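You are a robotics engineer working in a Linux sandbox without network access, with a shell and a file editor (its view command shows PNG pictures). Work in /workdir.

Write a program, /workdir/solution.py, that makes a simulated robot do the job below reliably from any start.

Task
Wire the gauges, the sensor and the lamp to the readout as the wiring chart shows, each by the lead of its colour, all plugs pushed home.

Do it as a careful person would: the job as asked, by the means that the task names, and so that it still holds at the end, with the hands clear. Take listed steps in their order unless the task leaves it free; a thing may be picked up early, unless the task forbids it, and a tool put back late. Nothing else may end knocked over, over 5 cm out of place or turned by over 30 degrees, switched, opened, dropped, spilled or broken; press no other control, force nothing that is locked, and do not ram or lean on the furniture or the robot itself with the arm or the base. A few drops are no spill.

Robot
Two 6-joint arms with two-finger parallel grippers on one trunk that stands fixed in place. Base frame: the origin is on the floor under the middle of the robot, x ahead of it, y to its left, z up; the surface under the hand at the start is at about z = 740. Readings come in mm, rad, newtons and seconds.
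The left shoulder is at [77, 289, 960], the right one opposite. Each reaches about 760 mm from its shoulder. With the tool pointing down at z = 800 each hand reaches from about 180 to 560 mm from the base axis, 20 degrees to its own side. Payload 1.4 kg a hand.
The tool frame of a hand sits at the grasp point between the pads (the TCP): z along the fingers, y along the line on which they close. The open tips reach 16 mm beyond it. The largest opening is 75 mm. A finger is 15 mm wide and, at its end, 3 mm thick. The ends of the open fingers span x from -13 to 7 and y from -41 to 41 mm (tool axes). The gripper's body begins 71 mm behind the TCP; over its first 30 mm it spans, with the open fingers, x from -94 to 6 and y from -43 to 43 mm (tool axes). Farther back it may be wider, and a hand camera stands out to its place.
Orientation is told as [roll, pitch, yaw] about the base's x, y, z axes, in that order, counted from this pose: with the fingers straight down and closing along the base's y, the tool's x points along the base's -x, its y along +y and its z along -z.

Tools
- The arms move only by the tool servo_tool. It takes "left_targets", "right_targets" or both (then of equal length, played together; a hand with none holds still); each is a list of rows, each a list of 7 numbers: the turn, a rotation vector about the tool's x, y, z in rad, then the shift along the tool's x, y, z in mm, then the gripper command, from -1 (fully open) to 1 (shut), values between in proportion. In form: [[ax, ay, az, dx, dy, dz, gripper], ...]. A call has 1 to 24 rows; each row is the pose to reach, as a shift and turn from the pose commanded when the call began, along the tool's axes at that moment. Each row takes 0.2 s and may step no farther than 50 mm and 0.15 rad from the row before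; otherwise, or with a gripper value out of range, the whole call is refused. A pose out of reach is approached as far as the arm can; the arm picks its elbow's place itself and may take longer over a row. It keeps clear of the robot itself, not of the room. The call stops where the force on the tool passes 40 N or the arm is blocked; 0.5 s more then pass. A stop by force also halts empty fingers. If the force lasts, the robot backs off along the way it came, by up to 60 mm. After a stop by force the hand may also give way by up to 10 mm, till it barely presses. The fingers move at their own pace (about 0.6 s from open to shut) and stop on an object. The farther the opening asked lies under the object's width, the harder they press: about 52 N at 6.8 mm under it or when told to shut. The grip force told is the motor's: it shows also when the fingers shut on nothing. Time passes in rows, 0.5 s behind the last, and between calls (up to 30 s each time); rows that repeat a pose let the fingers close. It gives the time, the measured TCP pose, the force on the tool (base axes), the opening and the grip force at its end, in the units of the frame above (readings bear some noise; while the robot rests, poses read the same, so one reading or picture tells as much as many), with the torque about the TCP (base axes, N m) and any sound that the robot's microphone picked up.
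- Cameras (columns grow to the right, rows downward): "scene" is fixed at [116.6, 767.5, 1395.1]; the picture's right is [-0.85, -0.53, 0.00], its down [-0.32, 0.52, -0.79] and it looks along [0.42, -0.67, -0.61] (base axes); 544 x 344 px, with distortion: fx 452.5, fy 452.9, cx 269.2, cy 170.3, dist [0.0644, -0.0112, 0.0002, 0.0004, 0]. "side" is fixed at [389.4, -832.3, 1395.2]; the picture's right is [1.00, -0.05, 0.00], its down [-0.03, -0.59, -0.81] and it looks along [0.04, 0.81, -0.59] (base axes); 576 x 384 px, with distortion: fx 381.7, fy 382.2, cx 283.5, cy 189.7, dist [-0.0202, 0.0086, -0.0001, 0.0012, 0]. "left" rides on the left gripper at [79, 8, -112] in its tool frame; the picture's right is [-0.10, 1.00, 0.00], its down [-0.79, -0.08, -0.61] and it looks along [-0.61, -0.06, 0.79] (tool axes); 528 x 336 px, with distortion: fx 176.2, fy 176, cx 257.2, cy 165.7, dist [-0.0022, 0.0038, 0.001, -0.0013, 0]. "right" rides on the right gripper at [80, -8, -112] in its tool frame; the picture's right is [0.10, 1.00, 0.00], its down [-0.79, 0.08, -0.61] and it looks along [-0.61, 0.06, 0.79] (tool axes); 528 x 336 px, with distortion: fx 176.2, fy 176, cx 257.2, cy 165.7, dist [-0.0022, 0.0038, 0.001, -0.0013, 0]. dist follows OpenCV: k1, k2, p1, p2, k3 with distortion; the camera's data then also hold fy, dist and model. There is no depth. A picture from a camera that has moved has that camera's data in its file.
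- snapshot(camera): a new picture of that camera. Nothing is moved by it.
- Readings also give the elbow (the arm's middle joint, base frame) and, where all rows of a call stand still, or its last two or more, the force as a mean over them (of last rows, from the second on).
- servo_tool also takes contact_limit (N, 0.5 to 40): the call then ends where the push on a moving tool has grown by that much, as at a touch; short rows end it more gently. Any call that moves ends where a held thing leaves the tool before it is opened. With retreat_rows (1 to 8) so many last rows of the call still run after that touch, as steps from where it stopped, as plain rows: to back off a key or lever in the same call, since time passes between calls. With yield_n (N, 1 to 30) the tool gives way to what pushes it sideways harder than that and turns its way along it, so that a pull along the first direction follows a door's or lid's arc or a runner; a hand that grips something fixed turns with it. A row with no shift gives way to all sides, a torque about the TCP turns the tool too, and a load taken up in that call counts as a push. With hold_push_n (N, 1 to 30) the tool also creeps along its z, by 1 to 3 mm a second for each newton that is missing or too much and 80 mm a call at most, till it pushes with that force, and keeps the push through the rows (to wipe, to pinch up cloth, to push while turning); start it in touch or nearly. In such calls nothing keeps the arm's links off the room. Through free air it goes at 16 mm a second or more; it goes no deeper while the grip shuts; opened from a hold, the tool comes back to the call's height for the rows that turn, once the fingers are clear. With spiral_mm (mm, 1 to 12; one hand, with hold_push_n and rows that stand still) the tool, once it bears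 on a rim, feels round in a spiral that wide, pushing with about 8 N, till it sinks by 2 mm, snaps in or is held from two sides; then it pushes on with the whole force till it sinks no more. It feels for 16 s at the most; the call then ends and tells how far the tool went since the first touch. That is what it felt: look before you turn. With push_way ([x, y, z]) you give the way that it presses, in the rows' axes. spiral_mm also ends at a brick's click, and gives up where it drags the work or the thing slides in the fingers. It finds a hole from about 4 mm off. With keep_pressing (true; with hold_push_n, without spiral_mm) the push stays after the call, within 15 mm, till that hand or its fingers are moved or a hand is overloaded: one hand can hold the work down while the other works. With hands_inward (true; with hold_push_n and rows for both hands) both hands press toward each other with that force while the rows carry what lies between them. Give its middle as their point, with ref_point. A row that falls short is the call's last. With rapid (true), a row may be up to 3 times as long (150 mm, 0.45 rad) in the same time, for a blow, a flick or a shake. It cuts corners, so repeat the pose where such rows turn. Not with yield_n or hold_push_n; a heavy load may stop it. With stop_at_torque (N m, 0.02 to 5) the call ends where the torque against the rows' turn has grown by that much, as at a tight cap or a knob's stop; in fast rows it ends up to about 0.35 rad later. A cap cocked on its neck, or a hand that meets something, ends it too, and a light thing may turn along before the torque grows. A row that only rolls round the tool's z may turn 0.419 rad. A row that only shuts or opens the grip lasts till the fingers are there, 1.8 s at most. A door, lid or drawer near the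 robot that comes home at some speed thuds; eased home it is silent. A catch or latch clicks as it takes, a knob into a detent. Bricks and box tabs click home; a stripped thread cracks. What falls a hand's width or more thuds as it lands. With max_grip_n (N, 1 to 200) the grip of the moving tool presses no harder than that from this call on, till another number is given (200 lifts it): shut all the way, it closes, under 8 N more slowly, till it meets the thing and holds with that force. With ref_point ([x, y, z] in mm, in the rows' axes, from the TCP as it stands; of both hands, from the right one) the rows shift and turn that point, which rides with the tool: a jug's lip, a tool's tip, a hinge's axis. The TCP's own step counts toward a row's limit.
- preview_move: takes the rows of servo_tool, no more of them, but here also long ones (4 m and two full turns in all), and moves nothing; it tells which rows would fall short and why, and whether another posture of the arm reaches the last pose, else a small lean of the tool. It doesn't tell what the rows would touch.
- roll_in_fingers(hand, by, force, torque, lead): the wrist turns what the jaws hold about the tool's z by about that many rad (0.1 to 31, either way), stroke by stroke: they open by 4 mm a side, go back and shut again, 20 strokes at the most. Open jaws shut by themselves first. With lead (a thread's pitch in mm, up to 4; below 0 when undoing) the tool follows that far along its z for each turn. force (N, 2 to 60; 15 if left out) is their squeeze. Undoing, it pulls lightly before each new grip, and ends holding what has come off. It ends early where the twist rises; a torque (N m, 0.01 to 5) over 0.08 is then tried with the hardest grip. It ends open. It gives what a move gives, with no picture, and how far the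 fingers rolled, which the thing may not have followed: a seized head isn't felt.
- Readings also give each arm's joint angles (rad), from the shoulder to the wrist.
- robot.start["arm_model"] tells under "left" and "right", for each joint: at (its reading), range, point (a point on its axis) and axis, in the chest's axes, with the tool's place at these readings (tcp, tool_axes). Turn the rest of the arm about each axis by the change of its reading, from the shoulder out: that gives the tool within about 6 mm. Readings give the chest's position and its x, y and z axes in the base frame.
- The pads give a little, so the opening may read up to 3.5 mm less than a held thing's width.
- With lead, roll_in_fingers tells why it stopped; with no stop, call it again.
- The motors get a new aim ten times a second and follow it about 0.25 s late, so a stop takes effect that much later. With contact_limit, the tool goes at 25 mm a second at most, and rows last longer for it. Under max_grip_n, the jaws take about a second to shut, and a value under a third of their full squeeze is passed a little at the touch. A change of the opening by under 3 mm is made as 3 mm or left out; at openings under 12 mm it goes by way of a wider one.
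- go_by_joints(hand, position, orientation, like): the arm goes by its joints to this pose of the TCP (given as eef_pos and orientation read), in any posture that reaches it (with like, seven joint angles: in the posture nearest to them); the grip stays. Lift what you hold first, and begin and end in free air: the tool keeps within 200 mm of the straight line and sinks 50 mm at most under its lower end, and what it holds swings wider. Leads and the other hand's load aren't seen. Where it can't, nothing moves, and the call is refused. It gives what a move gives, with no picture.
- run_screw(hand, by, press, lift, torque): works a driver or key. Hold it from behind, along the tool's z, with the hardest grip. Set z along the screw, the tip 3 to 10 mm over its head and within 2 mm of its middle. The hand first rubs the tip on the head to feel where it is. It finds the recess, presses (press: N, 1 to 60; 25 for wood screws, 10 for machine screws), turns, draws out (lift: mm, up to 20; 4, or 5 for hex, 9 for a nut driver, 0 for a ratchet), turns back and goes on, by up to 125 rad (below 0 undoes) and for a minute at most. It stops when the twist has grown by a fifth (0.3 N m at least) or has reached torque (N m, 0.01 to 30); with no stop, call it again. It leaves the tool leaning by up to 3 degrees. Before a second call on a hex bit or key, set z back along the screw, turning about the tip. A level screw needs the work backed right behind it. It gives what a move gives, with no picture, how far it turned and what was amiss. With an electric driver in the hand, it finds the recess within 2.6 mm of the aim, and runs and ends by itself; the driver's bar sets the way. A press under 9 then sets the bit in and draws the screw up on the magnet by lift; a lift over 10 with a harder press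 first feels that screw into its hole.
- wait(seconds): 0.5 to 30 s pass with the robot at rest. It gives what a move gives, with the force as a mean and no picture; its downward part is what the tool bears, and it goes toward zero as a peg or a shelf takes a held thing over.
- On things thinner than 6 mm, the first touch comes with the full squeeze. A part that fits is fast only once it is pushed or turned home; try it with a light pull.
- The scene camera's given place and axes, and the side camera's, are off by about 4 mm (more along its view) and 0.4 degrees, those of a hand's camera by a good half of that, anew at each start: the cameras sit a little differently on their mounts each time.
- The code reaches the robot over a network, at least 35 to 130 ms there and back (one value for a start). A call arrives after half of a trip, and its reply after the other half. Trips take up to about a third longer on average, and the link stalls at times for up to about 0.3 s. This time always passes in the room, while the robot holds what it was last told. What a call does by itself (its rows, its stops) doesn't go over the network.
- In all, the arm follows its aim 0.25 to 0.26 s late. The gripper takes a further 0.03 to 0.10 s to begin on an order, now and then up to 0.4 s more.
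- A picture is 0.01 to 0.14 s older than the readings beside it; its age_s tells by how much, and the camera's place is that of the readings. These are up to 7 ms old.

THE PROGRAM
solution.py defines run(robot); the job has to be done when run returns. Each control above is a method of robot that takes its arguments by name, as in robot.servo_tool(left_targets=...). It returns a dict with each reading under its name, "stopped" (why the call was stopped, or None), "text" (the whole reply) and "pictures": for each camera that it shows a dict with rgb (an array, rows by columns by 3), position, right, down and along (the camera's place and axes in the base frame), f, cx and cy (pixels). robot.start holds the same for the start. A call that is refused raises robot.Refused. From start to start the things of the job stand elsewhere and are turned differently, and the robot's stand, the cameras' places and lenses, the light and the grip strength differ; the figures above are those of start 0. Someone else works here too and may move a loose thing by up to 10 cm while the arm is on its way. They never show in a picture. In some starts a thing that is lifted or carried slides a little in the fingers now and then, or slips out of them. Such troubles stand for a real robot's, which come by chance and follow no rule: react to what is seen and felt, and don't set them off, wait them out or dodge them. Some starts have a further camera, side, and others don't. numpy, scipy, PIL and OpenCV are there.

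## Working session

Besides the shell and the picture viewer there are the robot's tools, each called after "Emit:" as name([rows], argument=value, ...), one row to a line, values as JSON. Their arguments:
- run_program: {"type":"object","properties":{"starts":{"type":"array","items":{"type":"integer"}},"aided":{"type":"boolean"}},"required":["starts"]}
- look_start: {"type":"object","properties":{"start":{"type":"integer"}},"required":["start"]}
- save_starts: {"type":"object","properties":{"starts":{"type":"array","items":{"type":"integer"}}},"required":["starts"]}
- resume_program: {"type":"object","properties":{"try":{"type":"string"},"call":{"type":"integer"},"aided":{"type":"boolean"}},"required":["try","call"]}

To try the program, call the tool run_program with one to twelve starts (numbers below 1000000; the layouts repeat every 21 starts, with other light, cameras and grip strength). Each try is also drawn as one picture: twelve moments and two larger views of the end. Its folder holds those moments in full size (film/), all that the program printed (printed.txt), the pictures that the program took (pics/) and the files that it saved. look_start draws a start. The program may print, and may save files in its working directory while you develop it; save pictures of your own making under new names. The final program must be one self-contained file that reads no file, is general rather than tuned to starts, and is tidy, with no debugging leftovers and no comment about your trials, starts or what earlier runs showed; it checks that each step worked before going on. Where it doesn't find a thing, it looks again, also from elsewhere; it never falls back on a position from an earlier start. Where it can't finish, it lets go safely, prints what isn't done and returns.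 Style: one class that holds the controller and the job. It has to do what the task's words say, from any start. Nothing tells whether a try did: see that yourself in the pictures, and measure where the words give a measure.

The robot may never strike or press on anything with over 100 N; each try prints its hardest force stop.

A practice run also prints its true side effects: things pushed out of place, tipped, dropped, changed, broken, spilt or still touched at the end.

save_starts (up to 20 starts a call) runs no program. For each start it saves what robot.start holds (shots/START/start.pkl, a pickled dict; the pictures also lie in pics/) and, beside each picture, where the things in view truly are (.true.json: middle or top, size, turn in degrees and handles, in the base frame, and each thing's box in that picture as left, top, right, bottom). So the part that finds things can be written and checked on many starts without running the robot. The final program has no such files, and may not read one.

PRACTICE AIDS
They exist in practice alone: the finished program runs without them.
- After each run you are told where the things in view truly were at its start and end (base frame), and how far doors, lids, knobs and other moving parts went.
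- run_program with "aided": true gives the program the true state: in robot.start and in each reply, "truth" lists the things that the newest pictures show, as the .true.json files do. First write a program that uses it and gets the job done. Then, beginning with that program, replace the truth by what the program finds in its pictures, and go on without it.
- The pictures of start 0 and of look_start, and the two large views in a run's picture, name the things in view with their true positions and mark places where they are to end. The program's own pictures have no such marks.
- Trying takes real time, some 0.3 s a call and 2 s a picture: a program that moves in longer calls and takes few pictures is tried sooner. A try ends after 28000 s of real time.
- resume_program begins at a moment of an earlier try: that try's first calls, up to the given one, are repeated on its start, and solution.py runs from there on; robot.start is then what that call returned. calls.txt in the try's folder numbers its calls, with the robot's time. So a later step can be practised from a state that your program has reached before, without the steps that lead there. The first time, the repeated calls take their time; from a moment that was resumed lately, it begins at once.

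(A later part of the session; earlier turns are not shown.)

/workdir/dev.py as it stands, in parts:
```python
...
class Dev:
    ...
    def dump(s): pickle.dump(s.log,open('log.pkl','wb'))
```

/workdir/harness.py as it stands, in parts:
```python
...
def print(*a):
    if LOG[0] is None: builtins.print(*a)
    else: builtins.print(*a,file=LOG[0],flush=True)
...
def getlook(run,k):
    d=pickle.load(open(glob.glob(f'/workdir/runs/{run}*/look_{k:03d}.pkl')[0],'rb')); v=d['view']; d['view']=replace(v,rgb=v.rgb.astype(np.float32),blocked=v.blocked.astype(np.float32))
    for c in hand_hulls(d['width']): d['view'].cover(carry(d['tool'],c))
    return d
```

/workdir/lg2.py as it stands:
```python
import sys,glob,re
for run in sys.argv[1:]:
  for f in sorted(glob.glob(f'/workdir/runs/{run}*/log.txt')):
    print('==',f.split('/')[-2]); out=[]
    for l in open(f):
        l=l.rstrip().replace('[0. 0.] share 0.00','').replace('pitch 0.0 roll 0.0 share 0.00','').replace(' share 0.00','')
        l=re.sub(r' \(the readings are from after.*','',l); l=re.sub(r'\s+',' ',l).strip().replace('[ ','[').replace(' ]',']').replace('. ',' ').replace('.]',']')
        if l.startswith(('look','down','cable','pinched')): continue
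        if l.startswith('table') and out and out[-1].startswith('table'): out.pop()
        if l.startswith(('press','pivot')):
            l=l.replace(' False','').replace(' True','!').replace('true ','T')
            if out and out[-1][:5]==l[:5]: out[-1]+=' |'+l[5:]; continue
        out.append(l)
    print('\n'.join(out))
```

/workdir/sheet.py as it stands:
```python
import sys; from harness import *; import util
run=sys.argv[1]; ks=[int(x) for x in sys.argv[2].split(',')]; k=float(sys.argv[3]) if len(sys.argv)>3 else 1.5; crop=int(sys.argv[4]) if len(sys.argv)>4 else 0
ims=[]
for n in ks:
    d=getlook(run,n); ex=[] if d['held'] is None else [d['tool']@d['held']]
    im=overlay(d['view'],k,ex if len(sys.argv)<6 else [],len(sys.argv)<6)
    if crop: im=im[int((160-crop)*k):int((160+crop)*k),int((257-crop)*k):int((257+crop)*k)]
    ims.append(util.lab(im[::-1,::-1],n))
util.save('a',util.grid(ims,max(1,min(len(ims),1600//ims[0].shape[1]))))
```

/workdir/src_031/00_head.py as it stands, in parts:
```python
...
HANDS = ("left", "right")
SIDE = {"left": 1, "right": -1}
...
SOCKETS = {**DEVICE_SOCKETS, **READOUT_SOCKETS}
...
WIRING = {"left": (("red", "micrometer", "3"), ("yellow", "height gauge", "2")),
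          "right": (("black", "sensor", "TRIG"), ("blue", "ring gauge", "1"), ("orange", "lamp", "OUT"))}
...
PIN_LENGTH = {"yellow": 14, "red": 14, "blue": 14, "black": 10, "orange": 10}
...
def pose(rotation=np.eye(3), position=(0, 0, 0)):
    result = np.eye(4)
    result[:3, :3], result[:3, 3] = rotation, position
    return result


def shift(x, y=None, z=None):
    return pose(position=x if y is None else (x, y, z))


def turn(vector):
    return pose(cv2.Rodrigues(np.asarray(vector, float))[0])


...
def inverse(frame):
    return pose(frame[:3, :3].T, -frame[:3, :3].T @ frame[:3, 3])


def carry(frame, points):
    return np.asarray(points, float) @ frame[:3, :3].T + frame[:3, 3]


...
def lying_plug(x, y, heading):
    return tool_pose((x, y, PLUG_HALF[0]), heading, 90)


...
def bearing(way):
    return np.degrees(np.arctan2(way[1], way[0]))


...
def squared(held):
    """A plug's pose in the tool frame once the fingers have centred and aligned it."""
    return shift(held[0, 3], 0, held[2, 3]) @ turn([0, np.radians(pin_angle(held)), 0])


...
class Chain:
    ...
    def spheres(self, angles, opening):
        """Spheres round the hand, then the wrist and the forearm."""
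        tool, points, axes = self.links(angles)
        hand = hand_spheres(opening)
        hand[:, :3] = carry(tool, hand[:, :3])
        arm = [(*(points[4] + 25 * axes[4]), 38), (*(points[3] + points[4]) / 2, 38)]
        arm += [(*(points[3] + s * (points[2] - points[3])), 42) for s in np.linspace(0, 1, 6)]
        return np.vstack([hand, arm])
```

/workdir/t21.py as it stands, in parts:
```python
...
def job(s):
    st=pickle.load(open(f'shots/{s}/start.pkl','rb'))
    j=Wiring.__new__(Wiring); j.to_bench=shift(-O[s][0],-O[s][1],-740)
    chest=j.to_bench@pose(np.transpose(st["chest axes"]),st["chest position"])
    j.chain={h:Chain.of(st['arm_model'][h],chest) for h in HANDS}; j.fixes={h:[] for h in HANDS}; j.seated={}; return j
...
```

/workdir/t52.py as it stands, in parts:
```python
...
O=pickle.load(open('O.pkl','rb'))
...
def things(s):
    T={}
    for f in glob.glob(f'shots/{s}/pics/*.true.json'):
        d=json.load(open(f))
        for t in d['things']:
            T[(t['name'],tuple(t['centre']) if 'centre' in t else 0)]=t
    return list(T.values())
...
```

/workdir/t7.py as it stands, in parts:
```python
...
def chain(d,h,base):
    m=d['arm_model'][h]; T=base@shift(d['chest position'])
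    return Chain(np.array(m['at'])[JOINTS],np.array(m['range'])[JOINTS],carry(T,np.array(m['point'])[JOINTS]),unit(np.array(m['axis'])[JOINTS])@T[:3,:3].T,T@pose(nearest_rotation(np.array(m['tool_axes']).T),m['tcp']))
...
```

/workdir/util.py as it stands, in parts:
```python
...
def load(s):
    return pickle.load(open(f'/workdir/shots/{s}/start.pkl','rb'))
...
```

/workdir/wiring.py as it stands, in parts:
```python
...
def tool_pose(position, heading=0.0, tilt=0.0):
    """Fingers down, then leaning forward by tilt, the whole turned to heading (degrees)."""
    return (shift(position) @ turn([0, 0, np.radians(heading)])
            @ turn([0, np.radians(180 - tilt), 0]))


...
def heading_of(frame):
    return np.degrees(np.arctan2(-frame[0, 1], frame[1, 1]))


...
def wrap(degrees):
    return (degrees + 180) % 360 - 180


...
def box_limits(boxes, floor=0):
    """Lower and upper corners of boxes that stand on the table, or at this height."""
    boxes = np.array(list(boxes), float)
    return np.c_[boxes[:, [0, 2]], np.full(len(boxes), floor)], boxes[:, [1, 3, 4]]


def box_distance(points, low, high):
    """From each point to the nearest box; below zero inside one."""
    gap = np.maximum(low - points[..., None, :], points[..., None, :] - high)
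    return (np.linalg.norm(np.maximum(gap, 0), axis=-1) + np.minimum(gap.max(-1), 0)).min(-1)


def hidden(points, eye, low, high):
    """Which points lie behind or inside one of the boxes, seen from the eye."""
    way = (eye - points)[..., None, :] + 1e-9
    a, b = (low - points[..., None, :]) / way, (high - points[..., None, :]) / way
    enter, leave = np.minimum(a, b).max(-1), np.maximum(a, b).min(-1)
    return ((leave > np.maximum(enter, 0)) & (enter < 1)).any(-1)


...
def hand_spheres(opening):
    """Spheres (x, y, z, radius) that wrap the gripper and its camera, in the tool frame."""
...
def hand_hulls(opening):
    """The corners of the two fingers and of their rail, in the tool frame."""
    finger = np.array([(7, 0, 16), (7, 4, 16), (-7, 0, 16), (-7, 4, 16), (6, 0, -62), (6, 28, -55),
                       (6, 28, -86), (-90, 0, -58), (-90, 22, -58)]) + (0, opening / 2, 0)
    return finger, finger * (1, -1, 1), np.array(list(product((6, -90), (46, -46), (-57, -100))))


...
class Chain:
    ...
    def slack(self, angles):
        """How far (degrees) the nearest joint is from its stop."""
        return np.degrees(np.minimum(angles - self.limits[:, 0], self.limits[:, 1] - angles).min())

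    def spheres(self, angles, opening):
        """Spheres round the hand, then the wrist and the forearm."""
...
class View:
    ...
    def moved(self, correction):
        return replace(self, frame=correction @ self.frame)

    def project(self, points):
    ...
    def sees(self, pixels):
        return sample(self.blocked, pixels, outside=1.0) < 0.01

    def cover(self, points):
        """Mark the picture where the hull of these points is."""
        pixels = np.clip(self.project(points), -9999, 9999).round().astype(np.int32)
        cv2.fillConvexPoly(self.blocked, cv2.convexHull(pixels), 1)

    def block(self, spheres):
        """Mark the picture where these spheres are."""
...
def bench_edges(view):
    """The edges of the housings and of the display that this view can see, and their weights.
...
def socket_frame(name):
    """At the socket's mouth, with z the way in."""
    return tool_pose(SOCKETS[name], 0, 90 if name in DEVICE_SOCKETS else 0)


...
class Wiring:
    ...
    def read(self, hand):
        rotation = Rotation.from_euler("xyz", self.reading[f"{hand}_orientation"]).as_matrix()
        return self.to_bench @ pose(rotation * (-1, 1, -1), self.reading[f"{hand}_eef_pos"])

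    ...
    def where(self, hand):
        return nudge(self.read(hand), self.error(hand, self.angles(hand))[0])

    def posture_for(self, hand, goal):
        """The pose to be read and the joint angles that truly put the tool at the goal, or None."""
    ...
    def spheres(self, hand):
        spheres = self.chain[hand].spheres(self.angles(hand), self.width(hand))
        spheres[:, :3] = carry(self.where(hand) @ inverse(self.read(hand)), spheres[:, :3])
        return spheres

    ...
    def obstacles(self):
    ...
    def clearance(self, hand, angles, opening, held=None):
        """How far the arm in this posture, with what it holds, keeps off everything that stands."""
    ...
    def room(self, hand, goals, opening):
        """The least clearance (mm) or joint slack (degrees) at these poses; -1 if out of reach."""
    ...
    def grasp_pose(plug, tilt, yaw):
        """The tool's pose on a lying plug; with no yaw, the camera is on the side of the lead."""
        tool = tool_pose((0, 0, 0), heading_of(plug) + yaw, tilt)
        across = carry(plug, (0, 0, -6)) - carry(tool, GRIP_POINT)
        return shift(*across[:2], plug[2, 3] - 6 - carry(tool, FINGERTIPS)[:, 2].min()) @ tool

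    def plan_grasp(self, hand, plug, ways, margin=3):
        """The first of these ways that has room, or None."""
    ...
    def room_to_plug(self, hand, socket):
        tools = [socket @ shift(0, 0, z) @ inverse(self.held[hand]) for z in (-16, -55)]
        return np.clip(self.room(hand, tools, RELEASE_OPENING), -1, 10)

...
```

View /workdir/v/a.png

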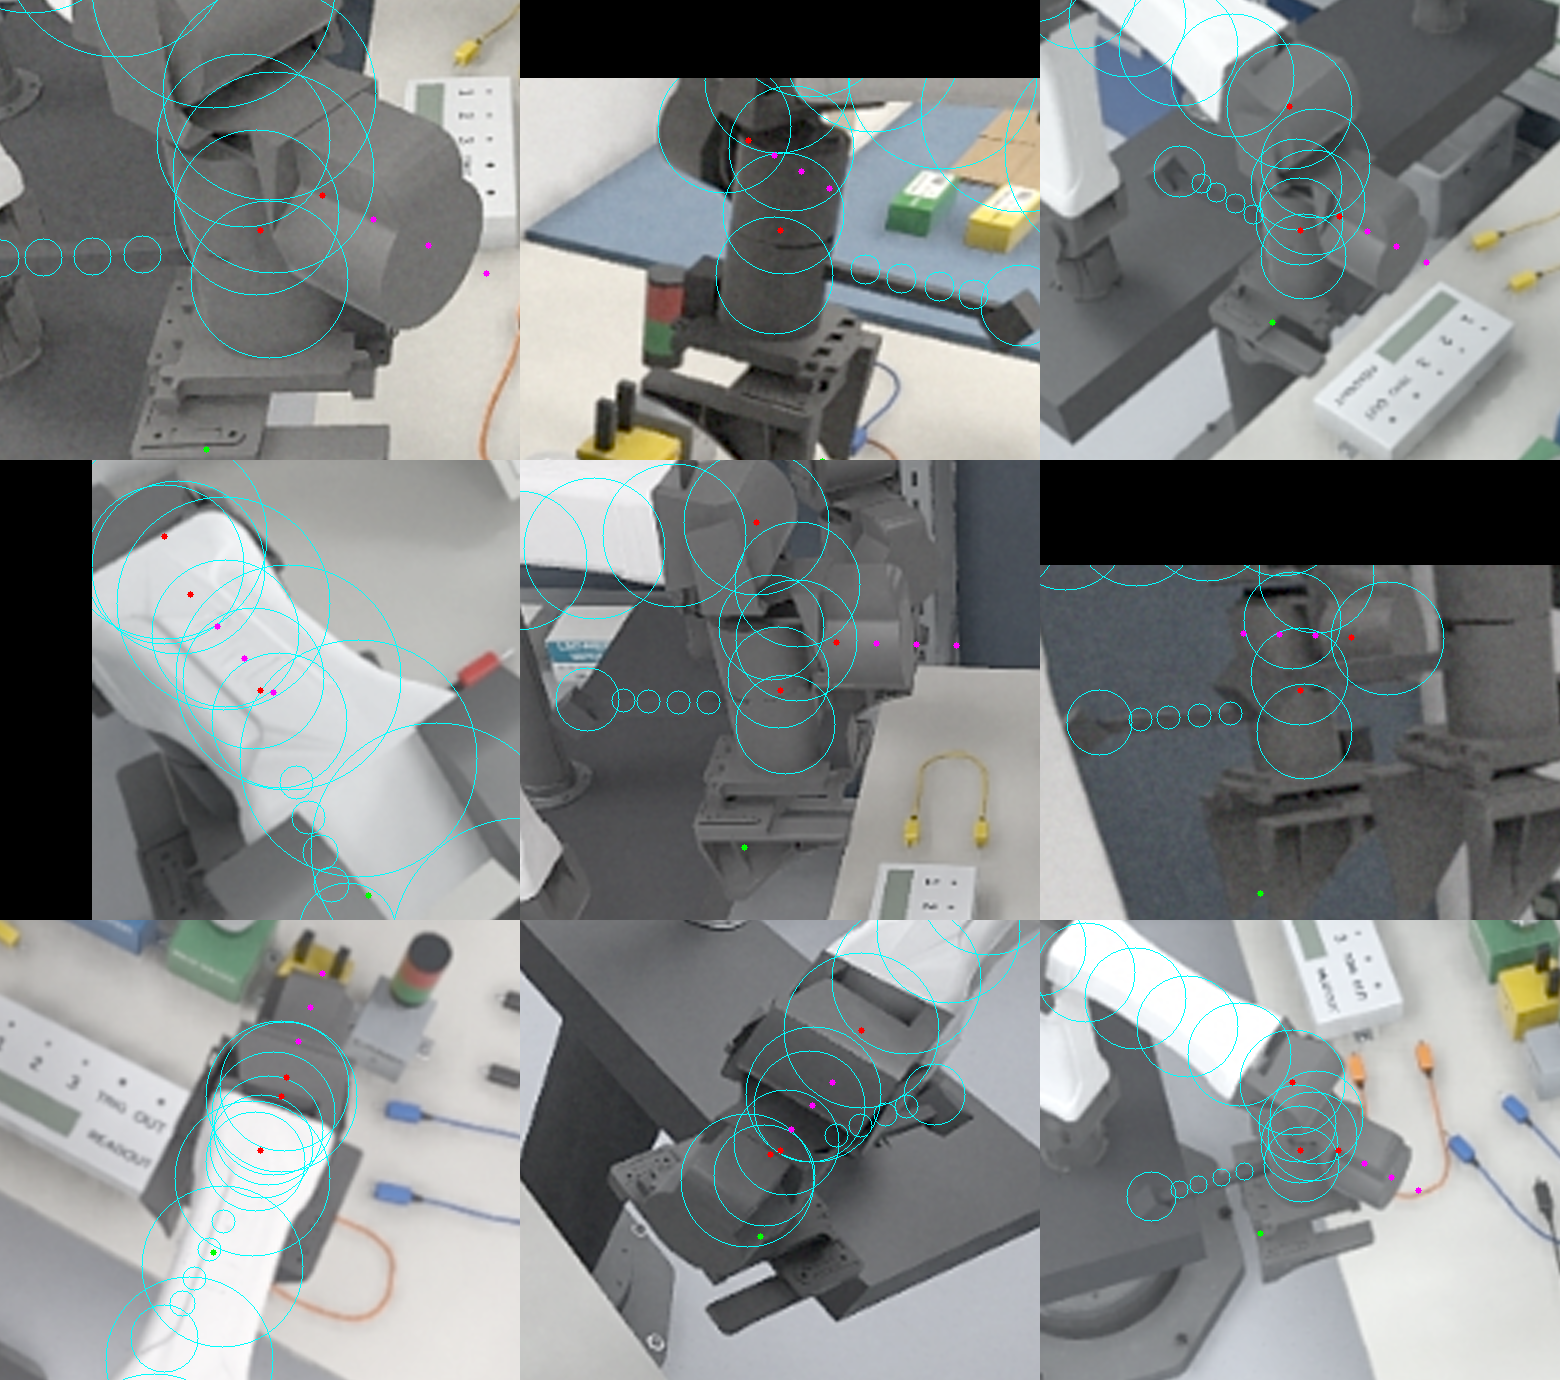

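```bash
cd /workdir && python - <<'E'
p='src/00_head.py'; s=open(p).read()
old=s[s.index('        arm = [(*(points[4] + 25'):s.index('        return np.vstack([hand, arm])')]
new='''        out = axes[4] * np.sign(axes[4] @ (points[4] - points[5]))
        rim = np.array([np.cos(a) * axes[3] + np.sin(a) * np.cross(out, axes[3]) for a in np.arange(8) * np.pi / 4])
        motor = [(*(points[4] + 20 * out), 32)] + [(*(points[4] + 42 * out + 21 * way), 11) for way in rim]
        arm = [(*(points[3] + points[4]) / 2, 38)]
        arm += [(*(points[3] + s * (points[2] - points[3])), 42) for s in np.linspace(0, 1, 6)]
'''
s=s.replace(old,new).replace('np.vstack([hand, arm])','np.vstack([hand, motor, arm])').replace('then the wrist and the forearm',"the wrist's motor and the forearm")
open(p,'w').write(s)
E
sh build.sh
cat > lay.py <<'E'
from t21 import *
from t52 import things
def layout(s):
    T=things(s); out={}
    for c in PIN_LENGTH:
        L=[t for t in T if t['name']==c+' lead']; P=[t for t in T if t['name']==c+' plug']
        if not L: continue
        C=np.array(L[0]['corners'])[:,:2]-O[s][:2]; plugs=[]
        for t in P:
            p=np.array(t['centre'][:2])-O[s][:2]; e=C[np.argmin(np.linalg.norm(C-p,axis=1))]
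            h=bearing(p-e) if np.linalg.norm(p-e)<30 else -90*np.sign(p[1])
            plugs.append(lying_plug(*p,h))
        out[c]=plugs
    return out
def cable(a,b,L=330):
    p0,p3=carry(a,(0,0,-28))[:2],carry(b,(0,0,-28))[:2]; t=np.linspace(0,1,60)[:,None]
    for k in range(20,400,5):
        p1,p2=p0-k*a[:2,2],p3-k*b[:2,2]; C=(1-t)**3*p0+3*t*(1-t)**2*p1+3*t*t*(1-t)*p2+t**3*p3
        if np.linalg.norm(np.diff(C,axis=0),axis=1).sum()>L: break
    return C
E
cat > t54.py <<'E'
from lay import *
plug=lying_plug(0,0,0)
for s in range(21):
    j=job(s); out=[]
    for hand in HANDS:
      for c,dev,ch in WIRING[hand]:
        j.colour=c
        j.held={hand:squared(inverse(j.grasp_pose(plug,40,0))@plug)}
        r0=j.room_to_plug(hand,socket_frame(dev))
        j.seated[dev]=c
        j.held={hand:squared(inverse(j.grasp_pose(plug,47,0))@plug)}
        hs=np.arange(-195,111,5); R=np.array([j.room_to_plug(hand,shift(SOCKETS[ch])@turn([0,0,np.radians(SIDE[hand]*h)])@pose(socket_frame(ch)[:3,:3])) for h in hs])
        ok=hs[R>2]; runs=np.split(ok,np.where(np.diff(ok)>5)[0]+1)
        out.append(f"{r0:.0f} {ch}:"+','.join(f'{r[0]}..{r[-1]}' for r in runs if len(r))+f"({R.max():.0f}) |")
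        j.seated[ch]=c
    print(s,O[s][:2].round(),*out)
E
time python t54.py
```

```text
Traceback (most recent call last):
  File "/workdir/t54.py", line 16, in <module>
    print(s,O[s][:2].round(),*out)
            ^^^^^^^^^^^^^^
AttributeError: 'list' object has no attribute 'round'. Did you mean: 'count'?

real	0m1.845s
user	0m1.906s
sys	0m0.052s
```

```bash
cd /workdir && python - <<'E'
import pickle,numpy as np
O=pickle.load(open('O.pkl','rb')); O={k:np.array(v,float) for k,v in (O.items() if isinstance(O,dict) else enumerate(O))}; print(O[1],O[9]); O[1][:2]=(352,-120); O[9][:2]=(302,30); pickle.dump(O,open('O.pkl','wb'))
E
time python t54.py
```

```text
[ 349. -116.  740.] [299.  25. 740.]
0 [352.  30.] 10 3:-165..-120,55..85(10) | 10 2:-165..-160,50..50,60..95(10) | 10 TRIG:-170..-160,55..85(10) | 10 1:-175..-155(10) | 10 OUT:-165..-160,70..90(10) |
1 [ 352. -120.] 10 3:-175..-155,50..70(10) | 10 2:-175..-160,45..75(10) | 10 TRIG:55..110(10) | 10 1:-165..-120(10) | 10 OUT:70..110(10) |
2 [ 352. -120.] 10 3:-175..-155,50..70(10) | 10 2:-175..-160,45..75(10) | 10 TRIG:55..110(10) | 10 1:-165..-120(10) | 10 OUT:70..110(10) |
3 [405. -70.] 10 3:-170..-145,55..80(10) | 10 2:-165..-160,55..85(10) | 10 TRIG:55..100(10) | 10 1:-165..-135(10) | 10 OUT:70..105(10) |
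4 [352. -70.] 10 3:-175..-145,45..75(10) | 10 2:-170..-160,50..80(10) | 10 TRIG:-160..-160,55..100(10) | 10 1:-170..-130(10) | 10 OUT:70..105(10) |
5 [400. -72.] 10 3:-170..-145,55..80(10) | 10 2:-165..-160,55..80(10) | 10 TRIG:55..100(10) | 10 1:-165..-135(10) | 10 OUT:70..105(10) |
6 [407. -18.] 10 3:-165..-135,55..85(10) | 10 2:-160..-160,55..90(10) | 10 TRIG:-160..-160,55..95(10) | 10 1:-165..-145(10) | 10 OUT:70..100(10) |
7 [351. -26.] 10 3:-170..-135,50..80(10) | 10 2:-170..-160,50..85(10) | 10 TRIG:-165..-160,55..95(10) | 10 1:-175..-140(10) | 10 OUT:-160..-160,70..100(10) |
8 [354. -16.] 10 3:-170..-130,50..80(10) | 10 2:-170..-160,50..85(10) | 10 TRIG:-165..-160,55..90(10) | 10 1:-175..-145(10) | 10 OUT:-160..-160,70..95(10) |
9 [302.  30.] 10 3:-175..-120,55..85(10) | 10 2:-170..-160,50..50,60..90(10) | 10 TRIG:-175..-160,30..35,50..80(10) | 10 1:-175..-150(9) | 10 OUT:-175..-160,70..90(10) |
10 [350. -75.] 10 3:-175..-145,45..75(10) | 10 2:-170..-160,50..80(10) | 10 TRIG:-160..-160,55..100(10) | 10 1:-170..-130(10) | 10 OUT:70..105(10) |
11 [301.  -9.] 10 3:-170..-130,50..80(10) | 10 2:-170..-160,50..85(10) | 10 TRIG:-170..-160,30..30,55..90(10) | 10 1:-170..-145(10) | 10 OUT:-170..-160,70..95(10) |
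12 [352.  80.] 10 3:-165..-110,55..95(10) | 10 2:-160..-160,60..100(10) | 10 TRIG:-170..-160,45..80(10) | 10 1:-175..-165(10) | 10 OUT:-170..-160,50..50,70..85(10) |
13 [400. -74.] 10 3:-170..-145,55..80(10) | 10 2:-165..-160,55..80(10) | 10 TRIG:55..100(10) | 10 1:-165..-135(10) | 10 OUT:70..105(10) |
14 [348.  37.] 10 3:-165..-120,55..90(10) | 10 2:-165..-160,50..50,60..95(10) | 10 TRIG:-170..-160,55..85(10) | 10 1:-175..-155(10) | 10 OUT:-165..-160,70..90(10) |
15 [399. -23.] 10 3:-165..-135,55..85(10) | 10 2:-165..-160,55..90(10) | 10 TRIG:-160..-160,55..95(10) | 10 1:-170..-145(10) | 10 OUT:70..100(10) |
16 [407. -33.] 10 3:-165..-140,55..85(10) | 10 2:-165..-160,55..85(10) | 10 TRIG:-160..-160,55..95(10) | 10 1:-165..-140(10) | 10 OUT:70..100(10) |
17 [351.  82.] 10 3:-165..-110,55..95(10) | 10 2:-160..-160,60..100(10) | 10 TRIG:-170..-160,45..80(10) | 10 1:-175..-165(10) | 10 OUT:-170..-160,50..50,70..85(10) |
18 [371.  62.] 10 3:-165..-115,55..95(10) | 10 2:-160..-160,60..100(10) | 10 TRIG:-170..-160,50..80(10) | 10 1:-175..-160(10) | 10 OUT:-165..-160,70..85(10) |
19 [ 304. -124.] 10 3:-180..-155,40..65(10) | 10 2:-180..-160,45..70(10) | 10 TRIG:-160..-160,55..110(10) | 10 1:-175..-115(10) | 10 OUT:65..110(10) |
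20 [351.  33.] 10 3:-165..-120,55..90(10) | 10 2:-165..-160,50..50,60..95(10) | 10 TRIG:-170..-160,55..85(10) | 10 1:-175..-155(10) | 10 OUT:-165..-160,70..90(10) |
real	0m30.103s
user	0m30.180s
sys	0m0.064s
```

```bash
cd /workdir && grep -H "socket 1 \|socket TRIG\|socket OUT" runs/02[5-9]*/log.txt runs/03*/log.txt | cut -d/ -f2- | sed 's/log.txt:  socket//' | tr '\n' ';' | cut -c1-2500; echo; cat > t55.py <<'E'
from lay import *
plug=lying_plug(0,0,0)
names=['f']*20+['body']*12+['cam']*5+['motor']*9+['wr']+['arm']*6
for s in (0,2,6,9,12):
    j=job(s); hand='right'; j.colour='blue'
    j.seated={k:'x' for k in ('micrometer','3','height gauge','2','sensor','TRIG','ring gauge')}
    for ang in (47,):
      j.held={hand:squared(inverse(j.grasp_pose(plug,ang,0))@plug)}
      out=[]
      for h in range(-60,181,15):
        tool=tool_pose(SOCKETS['1'],h)@shift(0,0,-16)@inverse(j.held[hand]); p=j.posture_for(hand,tool)
        if p is None: out.append(f'{h}:-'); continue
        sp=j.chain[hand].spheres(p[1],25); d=box_distance(sp[:,:3],*j.obstacles())-sp[:,3]
        out.append(f'{h}:{d.min():.0f}{names[d.argmin()]}/{j.chain[hand].slack(p[1]):.0f}')
      print(s,*out)
E
python t55.py
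```

```text
028_start0/ 1 heading 165;028_start0/ TRIG heading -55;028_start0/ OUT heading -65;028_start12/ 1 heading 170;028_start12/ OUT heading -45;029_start12/ 1 heading 170 lean 0;029_start12/ TRIG heading -55 lean 0;029_start12/ OUT heading -65 lean 0;029_start2/ TRIG heading -70 lean 0;029_start2/ OUT heading -75 lean 0;030_start2/ TRIG heading -70 lean 0;031_start1/ 1 heading 155 lean 0;031_start1/ OUT heading -65 lean 0;031_start1/ OUT heading -70 lean 0;031_start1/ OUT heading -70 lean 0;031_start1/ OUT heading -70 lean 0;031_start1/ OUT heading -70 lean 0;031_start9/ TRIG heading -55 lean 0;031_start9/ TRIG heading -45 lean 0;031_start9/ TRIG heading -45 lean 0;031_start9/ TRIG heading -50 lean 0;031_start9/ 1 heading 150 lean 0;031_start9/ 1 heading 150 lean 0;

0 -60:-14f/22 -45:- -30:- -15:- 0:- 15:- 30:- 45:- 60:- 75:- 90:- 105:- 120:- 135:- 150:13f/8 165:13f/20 180:-
2 -60:-14f/36 -45:-9motor/15 -30:- -15:- 0:- 15:- 30:- 45:- 60:- 75:- 90:- 105:- 120:15f/11 135:15f/32 150:13f/29 165:13f/8 180:-
6 -60:-14f/25 -45:- -30:- -15:- 0:- 15:- 30:- 45:- 60:- 75:- 90:- 105:- 120:- 135:- 150:13f/29 165:13f/9 180:-
9 -60:-14f/17 -45:-3f/27 -30:- -15:- 0:- 15:- 30:- 45:- 60:- 75:- 90:- 105:- 120:- 135:- 150:13f/10 165:5body/28 180:2body/7
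12 -60:-14f/15 -45:- -30:- -15:- 0:- 15:- 30:- 45:- 60:- 75:- 90:- 105:- 120:- 135:- 150:- 165:13f/22 180:10f/2
```

```bash
cd /workdir && cat > t56.py <<'E'
from lay import *
ASKEW=[(t,y) for y in (-25,25,-45,45) for t in (20,35,45)]
CW=[(tilt, yaw) for yaw in (0, 180, 25, -25, 155, -155, 50, -50, 130, -130) for tilt in (20, 30, 8,42)]
for s in range(21):
    j=job(s); L=layout(s); out=[]
    for hand in HANDS:
      for c,dev,ch in WIRING[hand]:
        r=[]
        for p in L.get(c,[]):
            w=None
            for ways in (FOR_DEVICE,FROM_BEHIND,FROM_AHEAD,ASKEW):
                w=w or j.plan_grasp(hand,p,ways)
            r.append('%s'%('%d/%d'%w if w else '--'))
        if all(x=='--' or not x.endswith(('/0','/180')) for x in r) and len(L.get(c,[]))==2:
            C=cable(*L[c]); cs=[]
            for k in range(3,57,4):
                spot=lying_plug(*C[k],bearing(C[k-1]-C[k+1])); w=j.plan_grasp(hand,spot,CW,10)
                if w: cs.append('%d:%d/%d'%(k,*w))
            r.append('['+' '.join(cs)+']')
        out.append(c[:3]+' '+' '.join(r)+' |')
    print(s,*out)
E
time python t56.py
```

```text
0 red 40/0 40/0 | yel 25/0 15/0 | bla 35/-45 25/0 | blu 40/0 40/0 | ora 45/-25 40/0 |
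1 red 40/0 40/0 | yel 40/0 40/0 | bla -- -- [] | blu 35/0 25/0 | ora 25/0 15/0 |
2 red 15/0 25/0 | yel 40/0 40/0 | bla 45/-25 40/0 | blu 15/180 15/180 | ora 15/180 15/180 |
3 red 35/45 35/0 | yel 15/0 40/0 | bla -- -- [51:42/25 55:42/25] | blu 0/180 5/0 | ora 40/0 40/0 |
4 red 40/0 40/0 | yel 40/0 40/0 | bla 35/-25 25/0 | blu 40/0 40/0 | ora 45/-45 40/0 |
5 red 40/0 40/0 | yel 40/0 40/0 | bla 35/-45 25/0 | blu 45/-45 15/180 | ora 40/0 40/0 |
6 red -- 35/45 [39:42/-25 43:42/-25 47:42/-25 51:42/-25 55:30/-25] | yel 40/0 40/0 | bla -- 30/180 | blu 40/0 40/0 | ora 30/180 35/0 |
7 red 40/0 40/0 | yel 40/0 35/0 | bla 35/-45 25/0 | blu 25/0 15/0 | ora 40/0 35/0 |
8 red -- 20/25 [7:42/50 11:42/50 15:42/50 19:42/50 23:42/25 27:42/0 31:30/0 35:30/0 39:30/0 43:30/0 47:30/-25 51:20/-25 55:42/-155] | yel 35/0 25/0 | bla 45/-25 40/0 | blu 40/0 40/0 | ora 40/0 40/0 |
9 red 35/45 35/0 | yel 15/0 15/0 | bla 45/-25 -- [3:42/-25 7:42/-25 11:42/0 15:42/0 19:30/0 23:20/0 27:20/0 31:20/0 35:20/25 39:20/155 43:20/155 47:30/180 51:30/180] | blu 40/0 40/0 | ora 15/0 40/0 |
10 red 40/0 40/0 | yel 40/0 40/0 | bla -- -- [51:42/25 55:42/25] | blu 15/180 15/180 | ora 40/0 35/0 |
11 red -- 40/0 | yel 40/0 25/0 | bla 35/-25 35/0 | blu 40/0 35/0 | ora 40/0 40/0 |
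12 red 15/180 15/180 | yel 5/0 15/180 | bla 45/-45 15/0 | blu 40/0 40/0 | ora 40/0 40/0 |
13 red 40/0 40/0 | yel 40/0 40/0 | bla 35/-45 40/0 | blu 25/0 15/0 | ora 25/0 25/0 |
14 red 35/45 15/0 | yel 40/0 40/0 | bla 40/0 40/0 | blu 40/0 40/0 | ora 40/0 40/0 |
15 red -- 35/25 [19:42/50 23:42/50 27:42/25 31:42/0 35:42/0 39:42/0 43:30/-25 47:30/-25 51:30/-25 55:42/-25] | yel 40/0 40/0 | bla -- -- [55:42/50] | blu 15/0 5/0 | ora 40/0 40/0 |
16 red 30/180 15/180 | yel 40/0 40/0 | bla 35/-45 25/0 | blu 40/0 40/0 | ora 5/0 40/0 |
17 red -- 15/180 | yel 40/0 35/0 | bla -- -- [] | blu 40/0 40/0 | ora 25/0 40/0 |
18 red 35/25 35/0 | yel 40/0 40/0 | bla 45/-25 | blu 40/0 40/0 | ora 25/0 40/0 |
19 red 40/0 40/0 | yel 40/0 40/0 | bla -- 20/-25 [3:42/-130 7:42/-130 11:42/-130 31:42/-25 35:42/0 39:42/0 43:42/0 47:42/0 51:30/25 55:30/25] | blu 40/0 40/0 | ora 25/0 15/0 |
20 red -- 5/0 | yel 40/0 40/0 | bla -- -- [47:42/50 51:42/50 55:42/50] | blu 40/0 40/0 | ora 40/0 40/0 |
real	0m28.633s
user	0m28.750s
sys	0m0.064s
```

```bash
cd /workdir && cat > t57.py <<'E'
from lay import *
j=job(0); sh=j.chain['right'].points[0]; 
for tilt in (0,20,30,40,45,50):
  out=[]
  for yaw in (0,30,45,60,90):
    for z in (0,65):
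      best=0
      for r in range(480,760,5):
        spot=lying_plug(*(sh[:2]+r*np.array([np.cos(-.4),np.sin(-.4)])),np.degrees(-.4)+yaw); t=shift(0,0,z)@j.grasp_pose(spot,tilt,0)
        p=j.posture_for('right',t)
        if p: best=r; cl=j.clearance('right',p[1],30)
      out.append(f'{best}' if z else f'y{yaw}: {best}({cl:.0f})')
  print(tilt,*out)
for s in (1,3,6,10,15,17,18,19,20):
    j=job(s); L=layout(s)
    for hand,c in (('right','black'),('left','red')):
        sh=j.chain[hand].points[0][:2]; P=L[c]
        if min(np.linalg.norm(p[:2,3]-sh) for p in P)<520: continue
        C=cable(*P) if len(P)==2 else P[0][None,:2,3]
        print(s,c,[(round(np.linalg.norm(p[:2,3]-sh)),round(wrap(heading_of(p)-bearing(p[:2,3]-sh))),p[:2,3].round().tolist()) for p in P],'cable min',np.linalg.norm(C-sh,axis=1).min().round())
E
python t57.py
```

```text
0 y0: 495(24) 490 y30: 500(24) 495 y45: 505(24) 500 y60: 515(24) 505 y90: 530(24) 520
20 y0: 585(25) 575 y30: 580(25) 570 y45: 570(25) 560 y60: 555(25) 550 y90: 530(25) 520
30 y0: 630(24) 620 y30: 615(24) 605 y45: 600(24) 590 y60: 575(24) 570 y90: 525(24) 515
40 y0: 670(22) 665 y30: 650(22) 645 y45: 625(22) 620 y60: 595(22) 585 y90: 515(22) 505
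45 y0: 685(20) 685 y30: 665(20) 660 y45: 640(20) 635 y60: 600(20) 595 y90: 510(20) 495
50 y0: 705(7) 700 y30: 680(7) 680 y45: 650(7) 650 y60: 610(7) 605 y90: 500(7) 485
1 black [(695, 107, [400.0, -243.0]), (619, 109, [322.0, -260.0])] cable min 629.0
3 black [(650, 112, [296.0, -340.0]), (577, 112, [218.0, -355.0])] cable min 588.0
6 black [(604, 114, [248.0, -389.0]), (533, 118, [171.0, -408.0])] cable min 547.0
6 red [(618, -106, [271.0, 327.0]), (542, -108, [194.0, 349.0])] cable min 551.0
10 black [(621, 122, [324.0, -316.0]), (555, 124, [251.0, -347.0])] cable min 571.0
15 black [(664, 116, [325.0, -274.0]), (594, 123, [254.0, -313.0])] cable min 610.0
15 red [(622, -88, [283.0, 304.0]), (542, -88, [203.0, 306.0])] cable min 542.0
17 black [(705, 84, [397.0, -227.0]), (626, 81, [318.0, -236.0])] cable min 621.0
17 red [(578, -136, [279.0, 316.0]), (525, -140, [214.0, 362.0])] cable min 547.0
18 black [(659, 51, [346.0, -311.0])] cable min 659.0
20 black [(668, 102, [375.0, -281.0]), (590, 103, [298.0, -303.0])] cable min 597.0
```

```bash
cd /workdir && python lg2.py 031_start1 | grep -E "^survey (7[7-9]|8[0-4]) " ; python sheet.py 031_start1 79,80,81,82 1.5 0 x
```

```text
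survey 80 0.67 [320 -261] h111;
survey 81 0.71 [401 -251] h90;
survey 82 0.67 [321 -259] h87;
survey 83 0.69 [399 -251] h87; 0.56 [323 -264] h-111;
survey 84 0.74 [401 -250] h90; 0.54 [324 -262] h-117;
```

View /workdir/v/a.png

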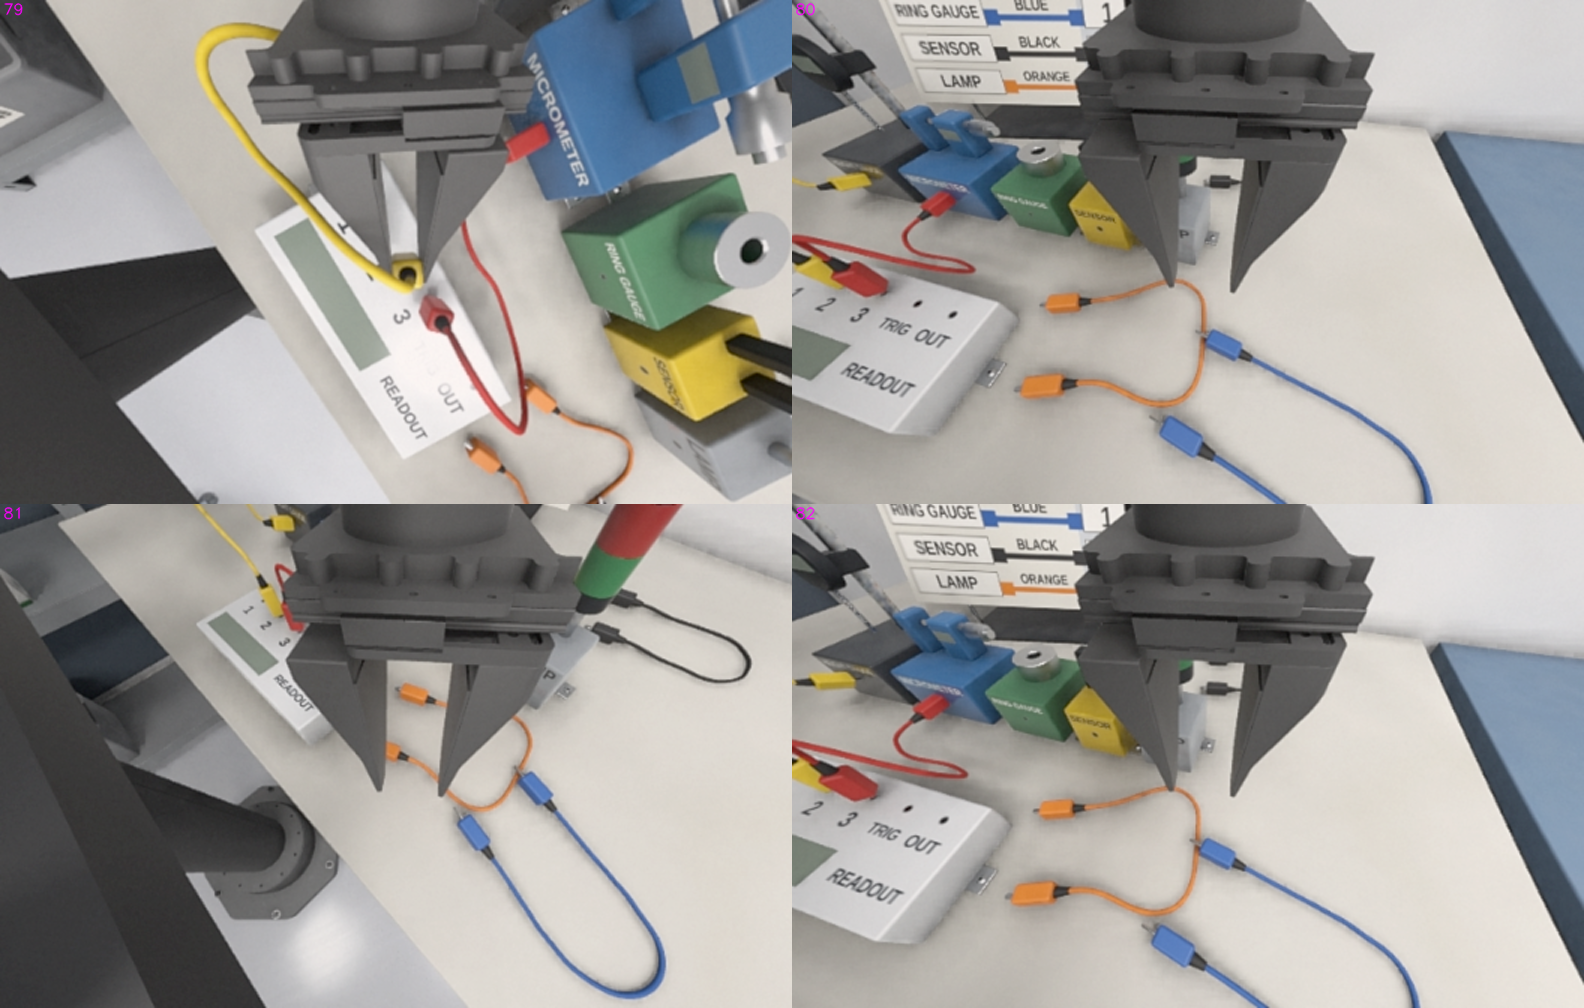

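```bash
cd /workdir && cat > t58.py <<'E'
from lay import *
d=getlook('031_start1',80); V0=d['view'].moved(inverse(d['tool'])); V0=replace(V0,blocked=np.zeros_like(V0.blocked))
V0.block(hand_spheres(30)); [V0.cover(c) for c in hand_hulls(30)]
G=np.array([(x,-y,5) for x in range(-80,421,20) for y in range(0,561,20)],float)
low,high=box_limits([*HOUSINGS.values(),*FITTINGS,CHART_ROOM])
G=G[box_distance(G,low,high)>8]; G=G[~((G[:,0]>170)&(G[:,1]>-200))&~((G[:,0]>300)&(G[:,1]<-460))]
def quality(vp):
    x,y,z,h,t=vp; v=V0.moved(tool_pose((x,-y,z),-h,t)); ok=np.ones(len(G),bool)
    for dx,dy in ((22,0),(-22,0),(0,22),(0,-22)): ok&=v.sees(v.project(G+(dx,dy,0)))
    ok&=((G-v.eye)@v.frame[:3,2]>20)&~hidden(G,v.eye,low,high)
    r=np.linalg.norm(G-v.eye,axis=1); q=176/r*np.sqrt(v.eye[2]/r)
    return np.minimum(q,0.6)*ok,bench_edges(v)[2].sum()
J=[job(s) for s in (1,3,9,12,16,19)]
C=[]
for vp in product((-30,30,90,150,210),(130,210,290,370,450),(110,160,230),(-75,-50,-25,0,25,50),(-25,-10,5)):
    x,y,z,h,t=vp
    if all(j.room(hand,[tool_pose((x,SIDE[hand]*y,z),SIDE[hand]*h,t)],30)>14 for j in J for hand in HANDS):
        q,b=quality(vp); C.append((vp,q,b))
pickle.dump((G,C,[(vp,*quality(vp)) for vp in VIEWPOINTS]),open('vps.pkl','wb')); print(len(C))
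E
time python t58.py; cat > t59.py <<'E'
import pickle,numpy as np
G,C,old=pickle.load(open('vps.pkl','rb'))
x,y=G[:,0],-G[:,1]
R={'B':(x>-10)&(x<150)&(y>190)&(y<470),'near':(x<170)&(y>130)&(y<520),'far':(x>170)&(y>200)&(y<480),'lane':(y<=130)&(x>50),'all':x<999}
def rep(vp,q,b,best): print(vp,'edges %.0f'%b,*['%s %.2f/%.2f'%(k,(q[m]>0.25).mean(),best[m].mean()) for k,m in R.items()])
best=np.zeros(len(G))
for vp,q,b in old: best=np.maximum(best,q); rep(vp,q,b,best)
print(); best=np.zeros(len(G))
for reg in ('B','far','near','far','lane','all'):
    m=R[reg]; vp,q,b=max((c for c in C if c[2]>45),key=lambda c:np.maximum(best,c[1])[m].mean()+0.3*np.maximum(best,c[1]).mean()+0.1*c[1][m].mean())
    best=np.maximum(best,q); rep(vp,q,b,best)
E
python t59.py
```

```text
213
(70, 300, 150, -10, 0) edges 260 B 0.87/0.50 near 0.64/0.36 far 0.21/0.08 lane 1.00/0.38 all 0.53/0.26
(200, 370, 150, -10, 10) edges 116 B 0.13/0.54 near 0.13/0.38 far 0.58/0.31 lane 0.33/0.38 all 0.32/0.35
(-30, 250, 150, -40, -15) edges 50 B 0.67/0.58 near 0.63/0.51 far 0.59/0.39 lane 0.00/0.38 all 0.50/0.44
(60, 120, 200, -20, 10) edges 310 B 0.32/0.58 near 0.26/0.52 far 0.45/0.40 lane 1.00/0.49 all 0.32/0.45
(130, 430, 150, 30, 0) edges 71 B 0.40/0.59 near 0.29/0.53 far 0.64/0.44 lane 0.00/0.49 all 0.39/0.49
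(260, 380, 170, -30, 35) edges 86 B 0.00/0.59 near 0.01/0.53 far 0.69/0.51 lane 0.17/0.49 all 0.22/0.51

(30, 290, 160, 0, 5) edges 226 B 0.88/0.48 near 0.71/0.38 far 0.15/0.05 lane 1.00/0.38 all 0.56/0.26
(90, 290, 160, -50, 5) edges 137 B 0.60/0.56 near 0.50/0.46 far 0.95/0.38 lane 0.27/0.38 all 0.56/0.40
(-30, 370, 110, 0, 5) edges 180 B 0.44/0.57 near 0.68/0.56 far 0.01/0.38 lane 0.67/0.38 all 0.45/0.46
(90, 290, 110, -75, 5) edges 63 B 0.47/0.57 near 0.44/0.56 far 0.48/0.41 lane 0.10/0.38 all 0.37/0.47
(30, 130, 110, 50, 5) edges 201 B 0.29/0.57 near 0.50/0.57 far 0.01/0.41 lane 1.00/0.59 all 0.31/0.49
(90, 450, 110, -50, 5) edges 71 B 0.62/0.59 near 0.67/0.59 far 0.29/0.42 lane 0.03/0.59 all 0.51/0.52
real	0m14.104s
user	0m14.128s
sys	0m0.132s
```

```bash
cd /workdir && python sheet.py 031_start9 76,77,78,79,88,89,90,91 2 100 x
```

```text
(no output)
```

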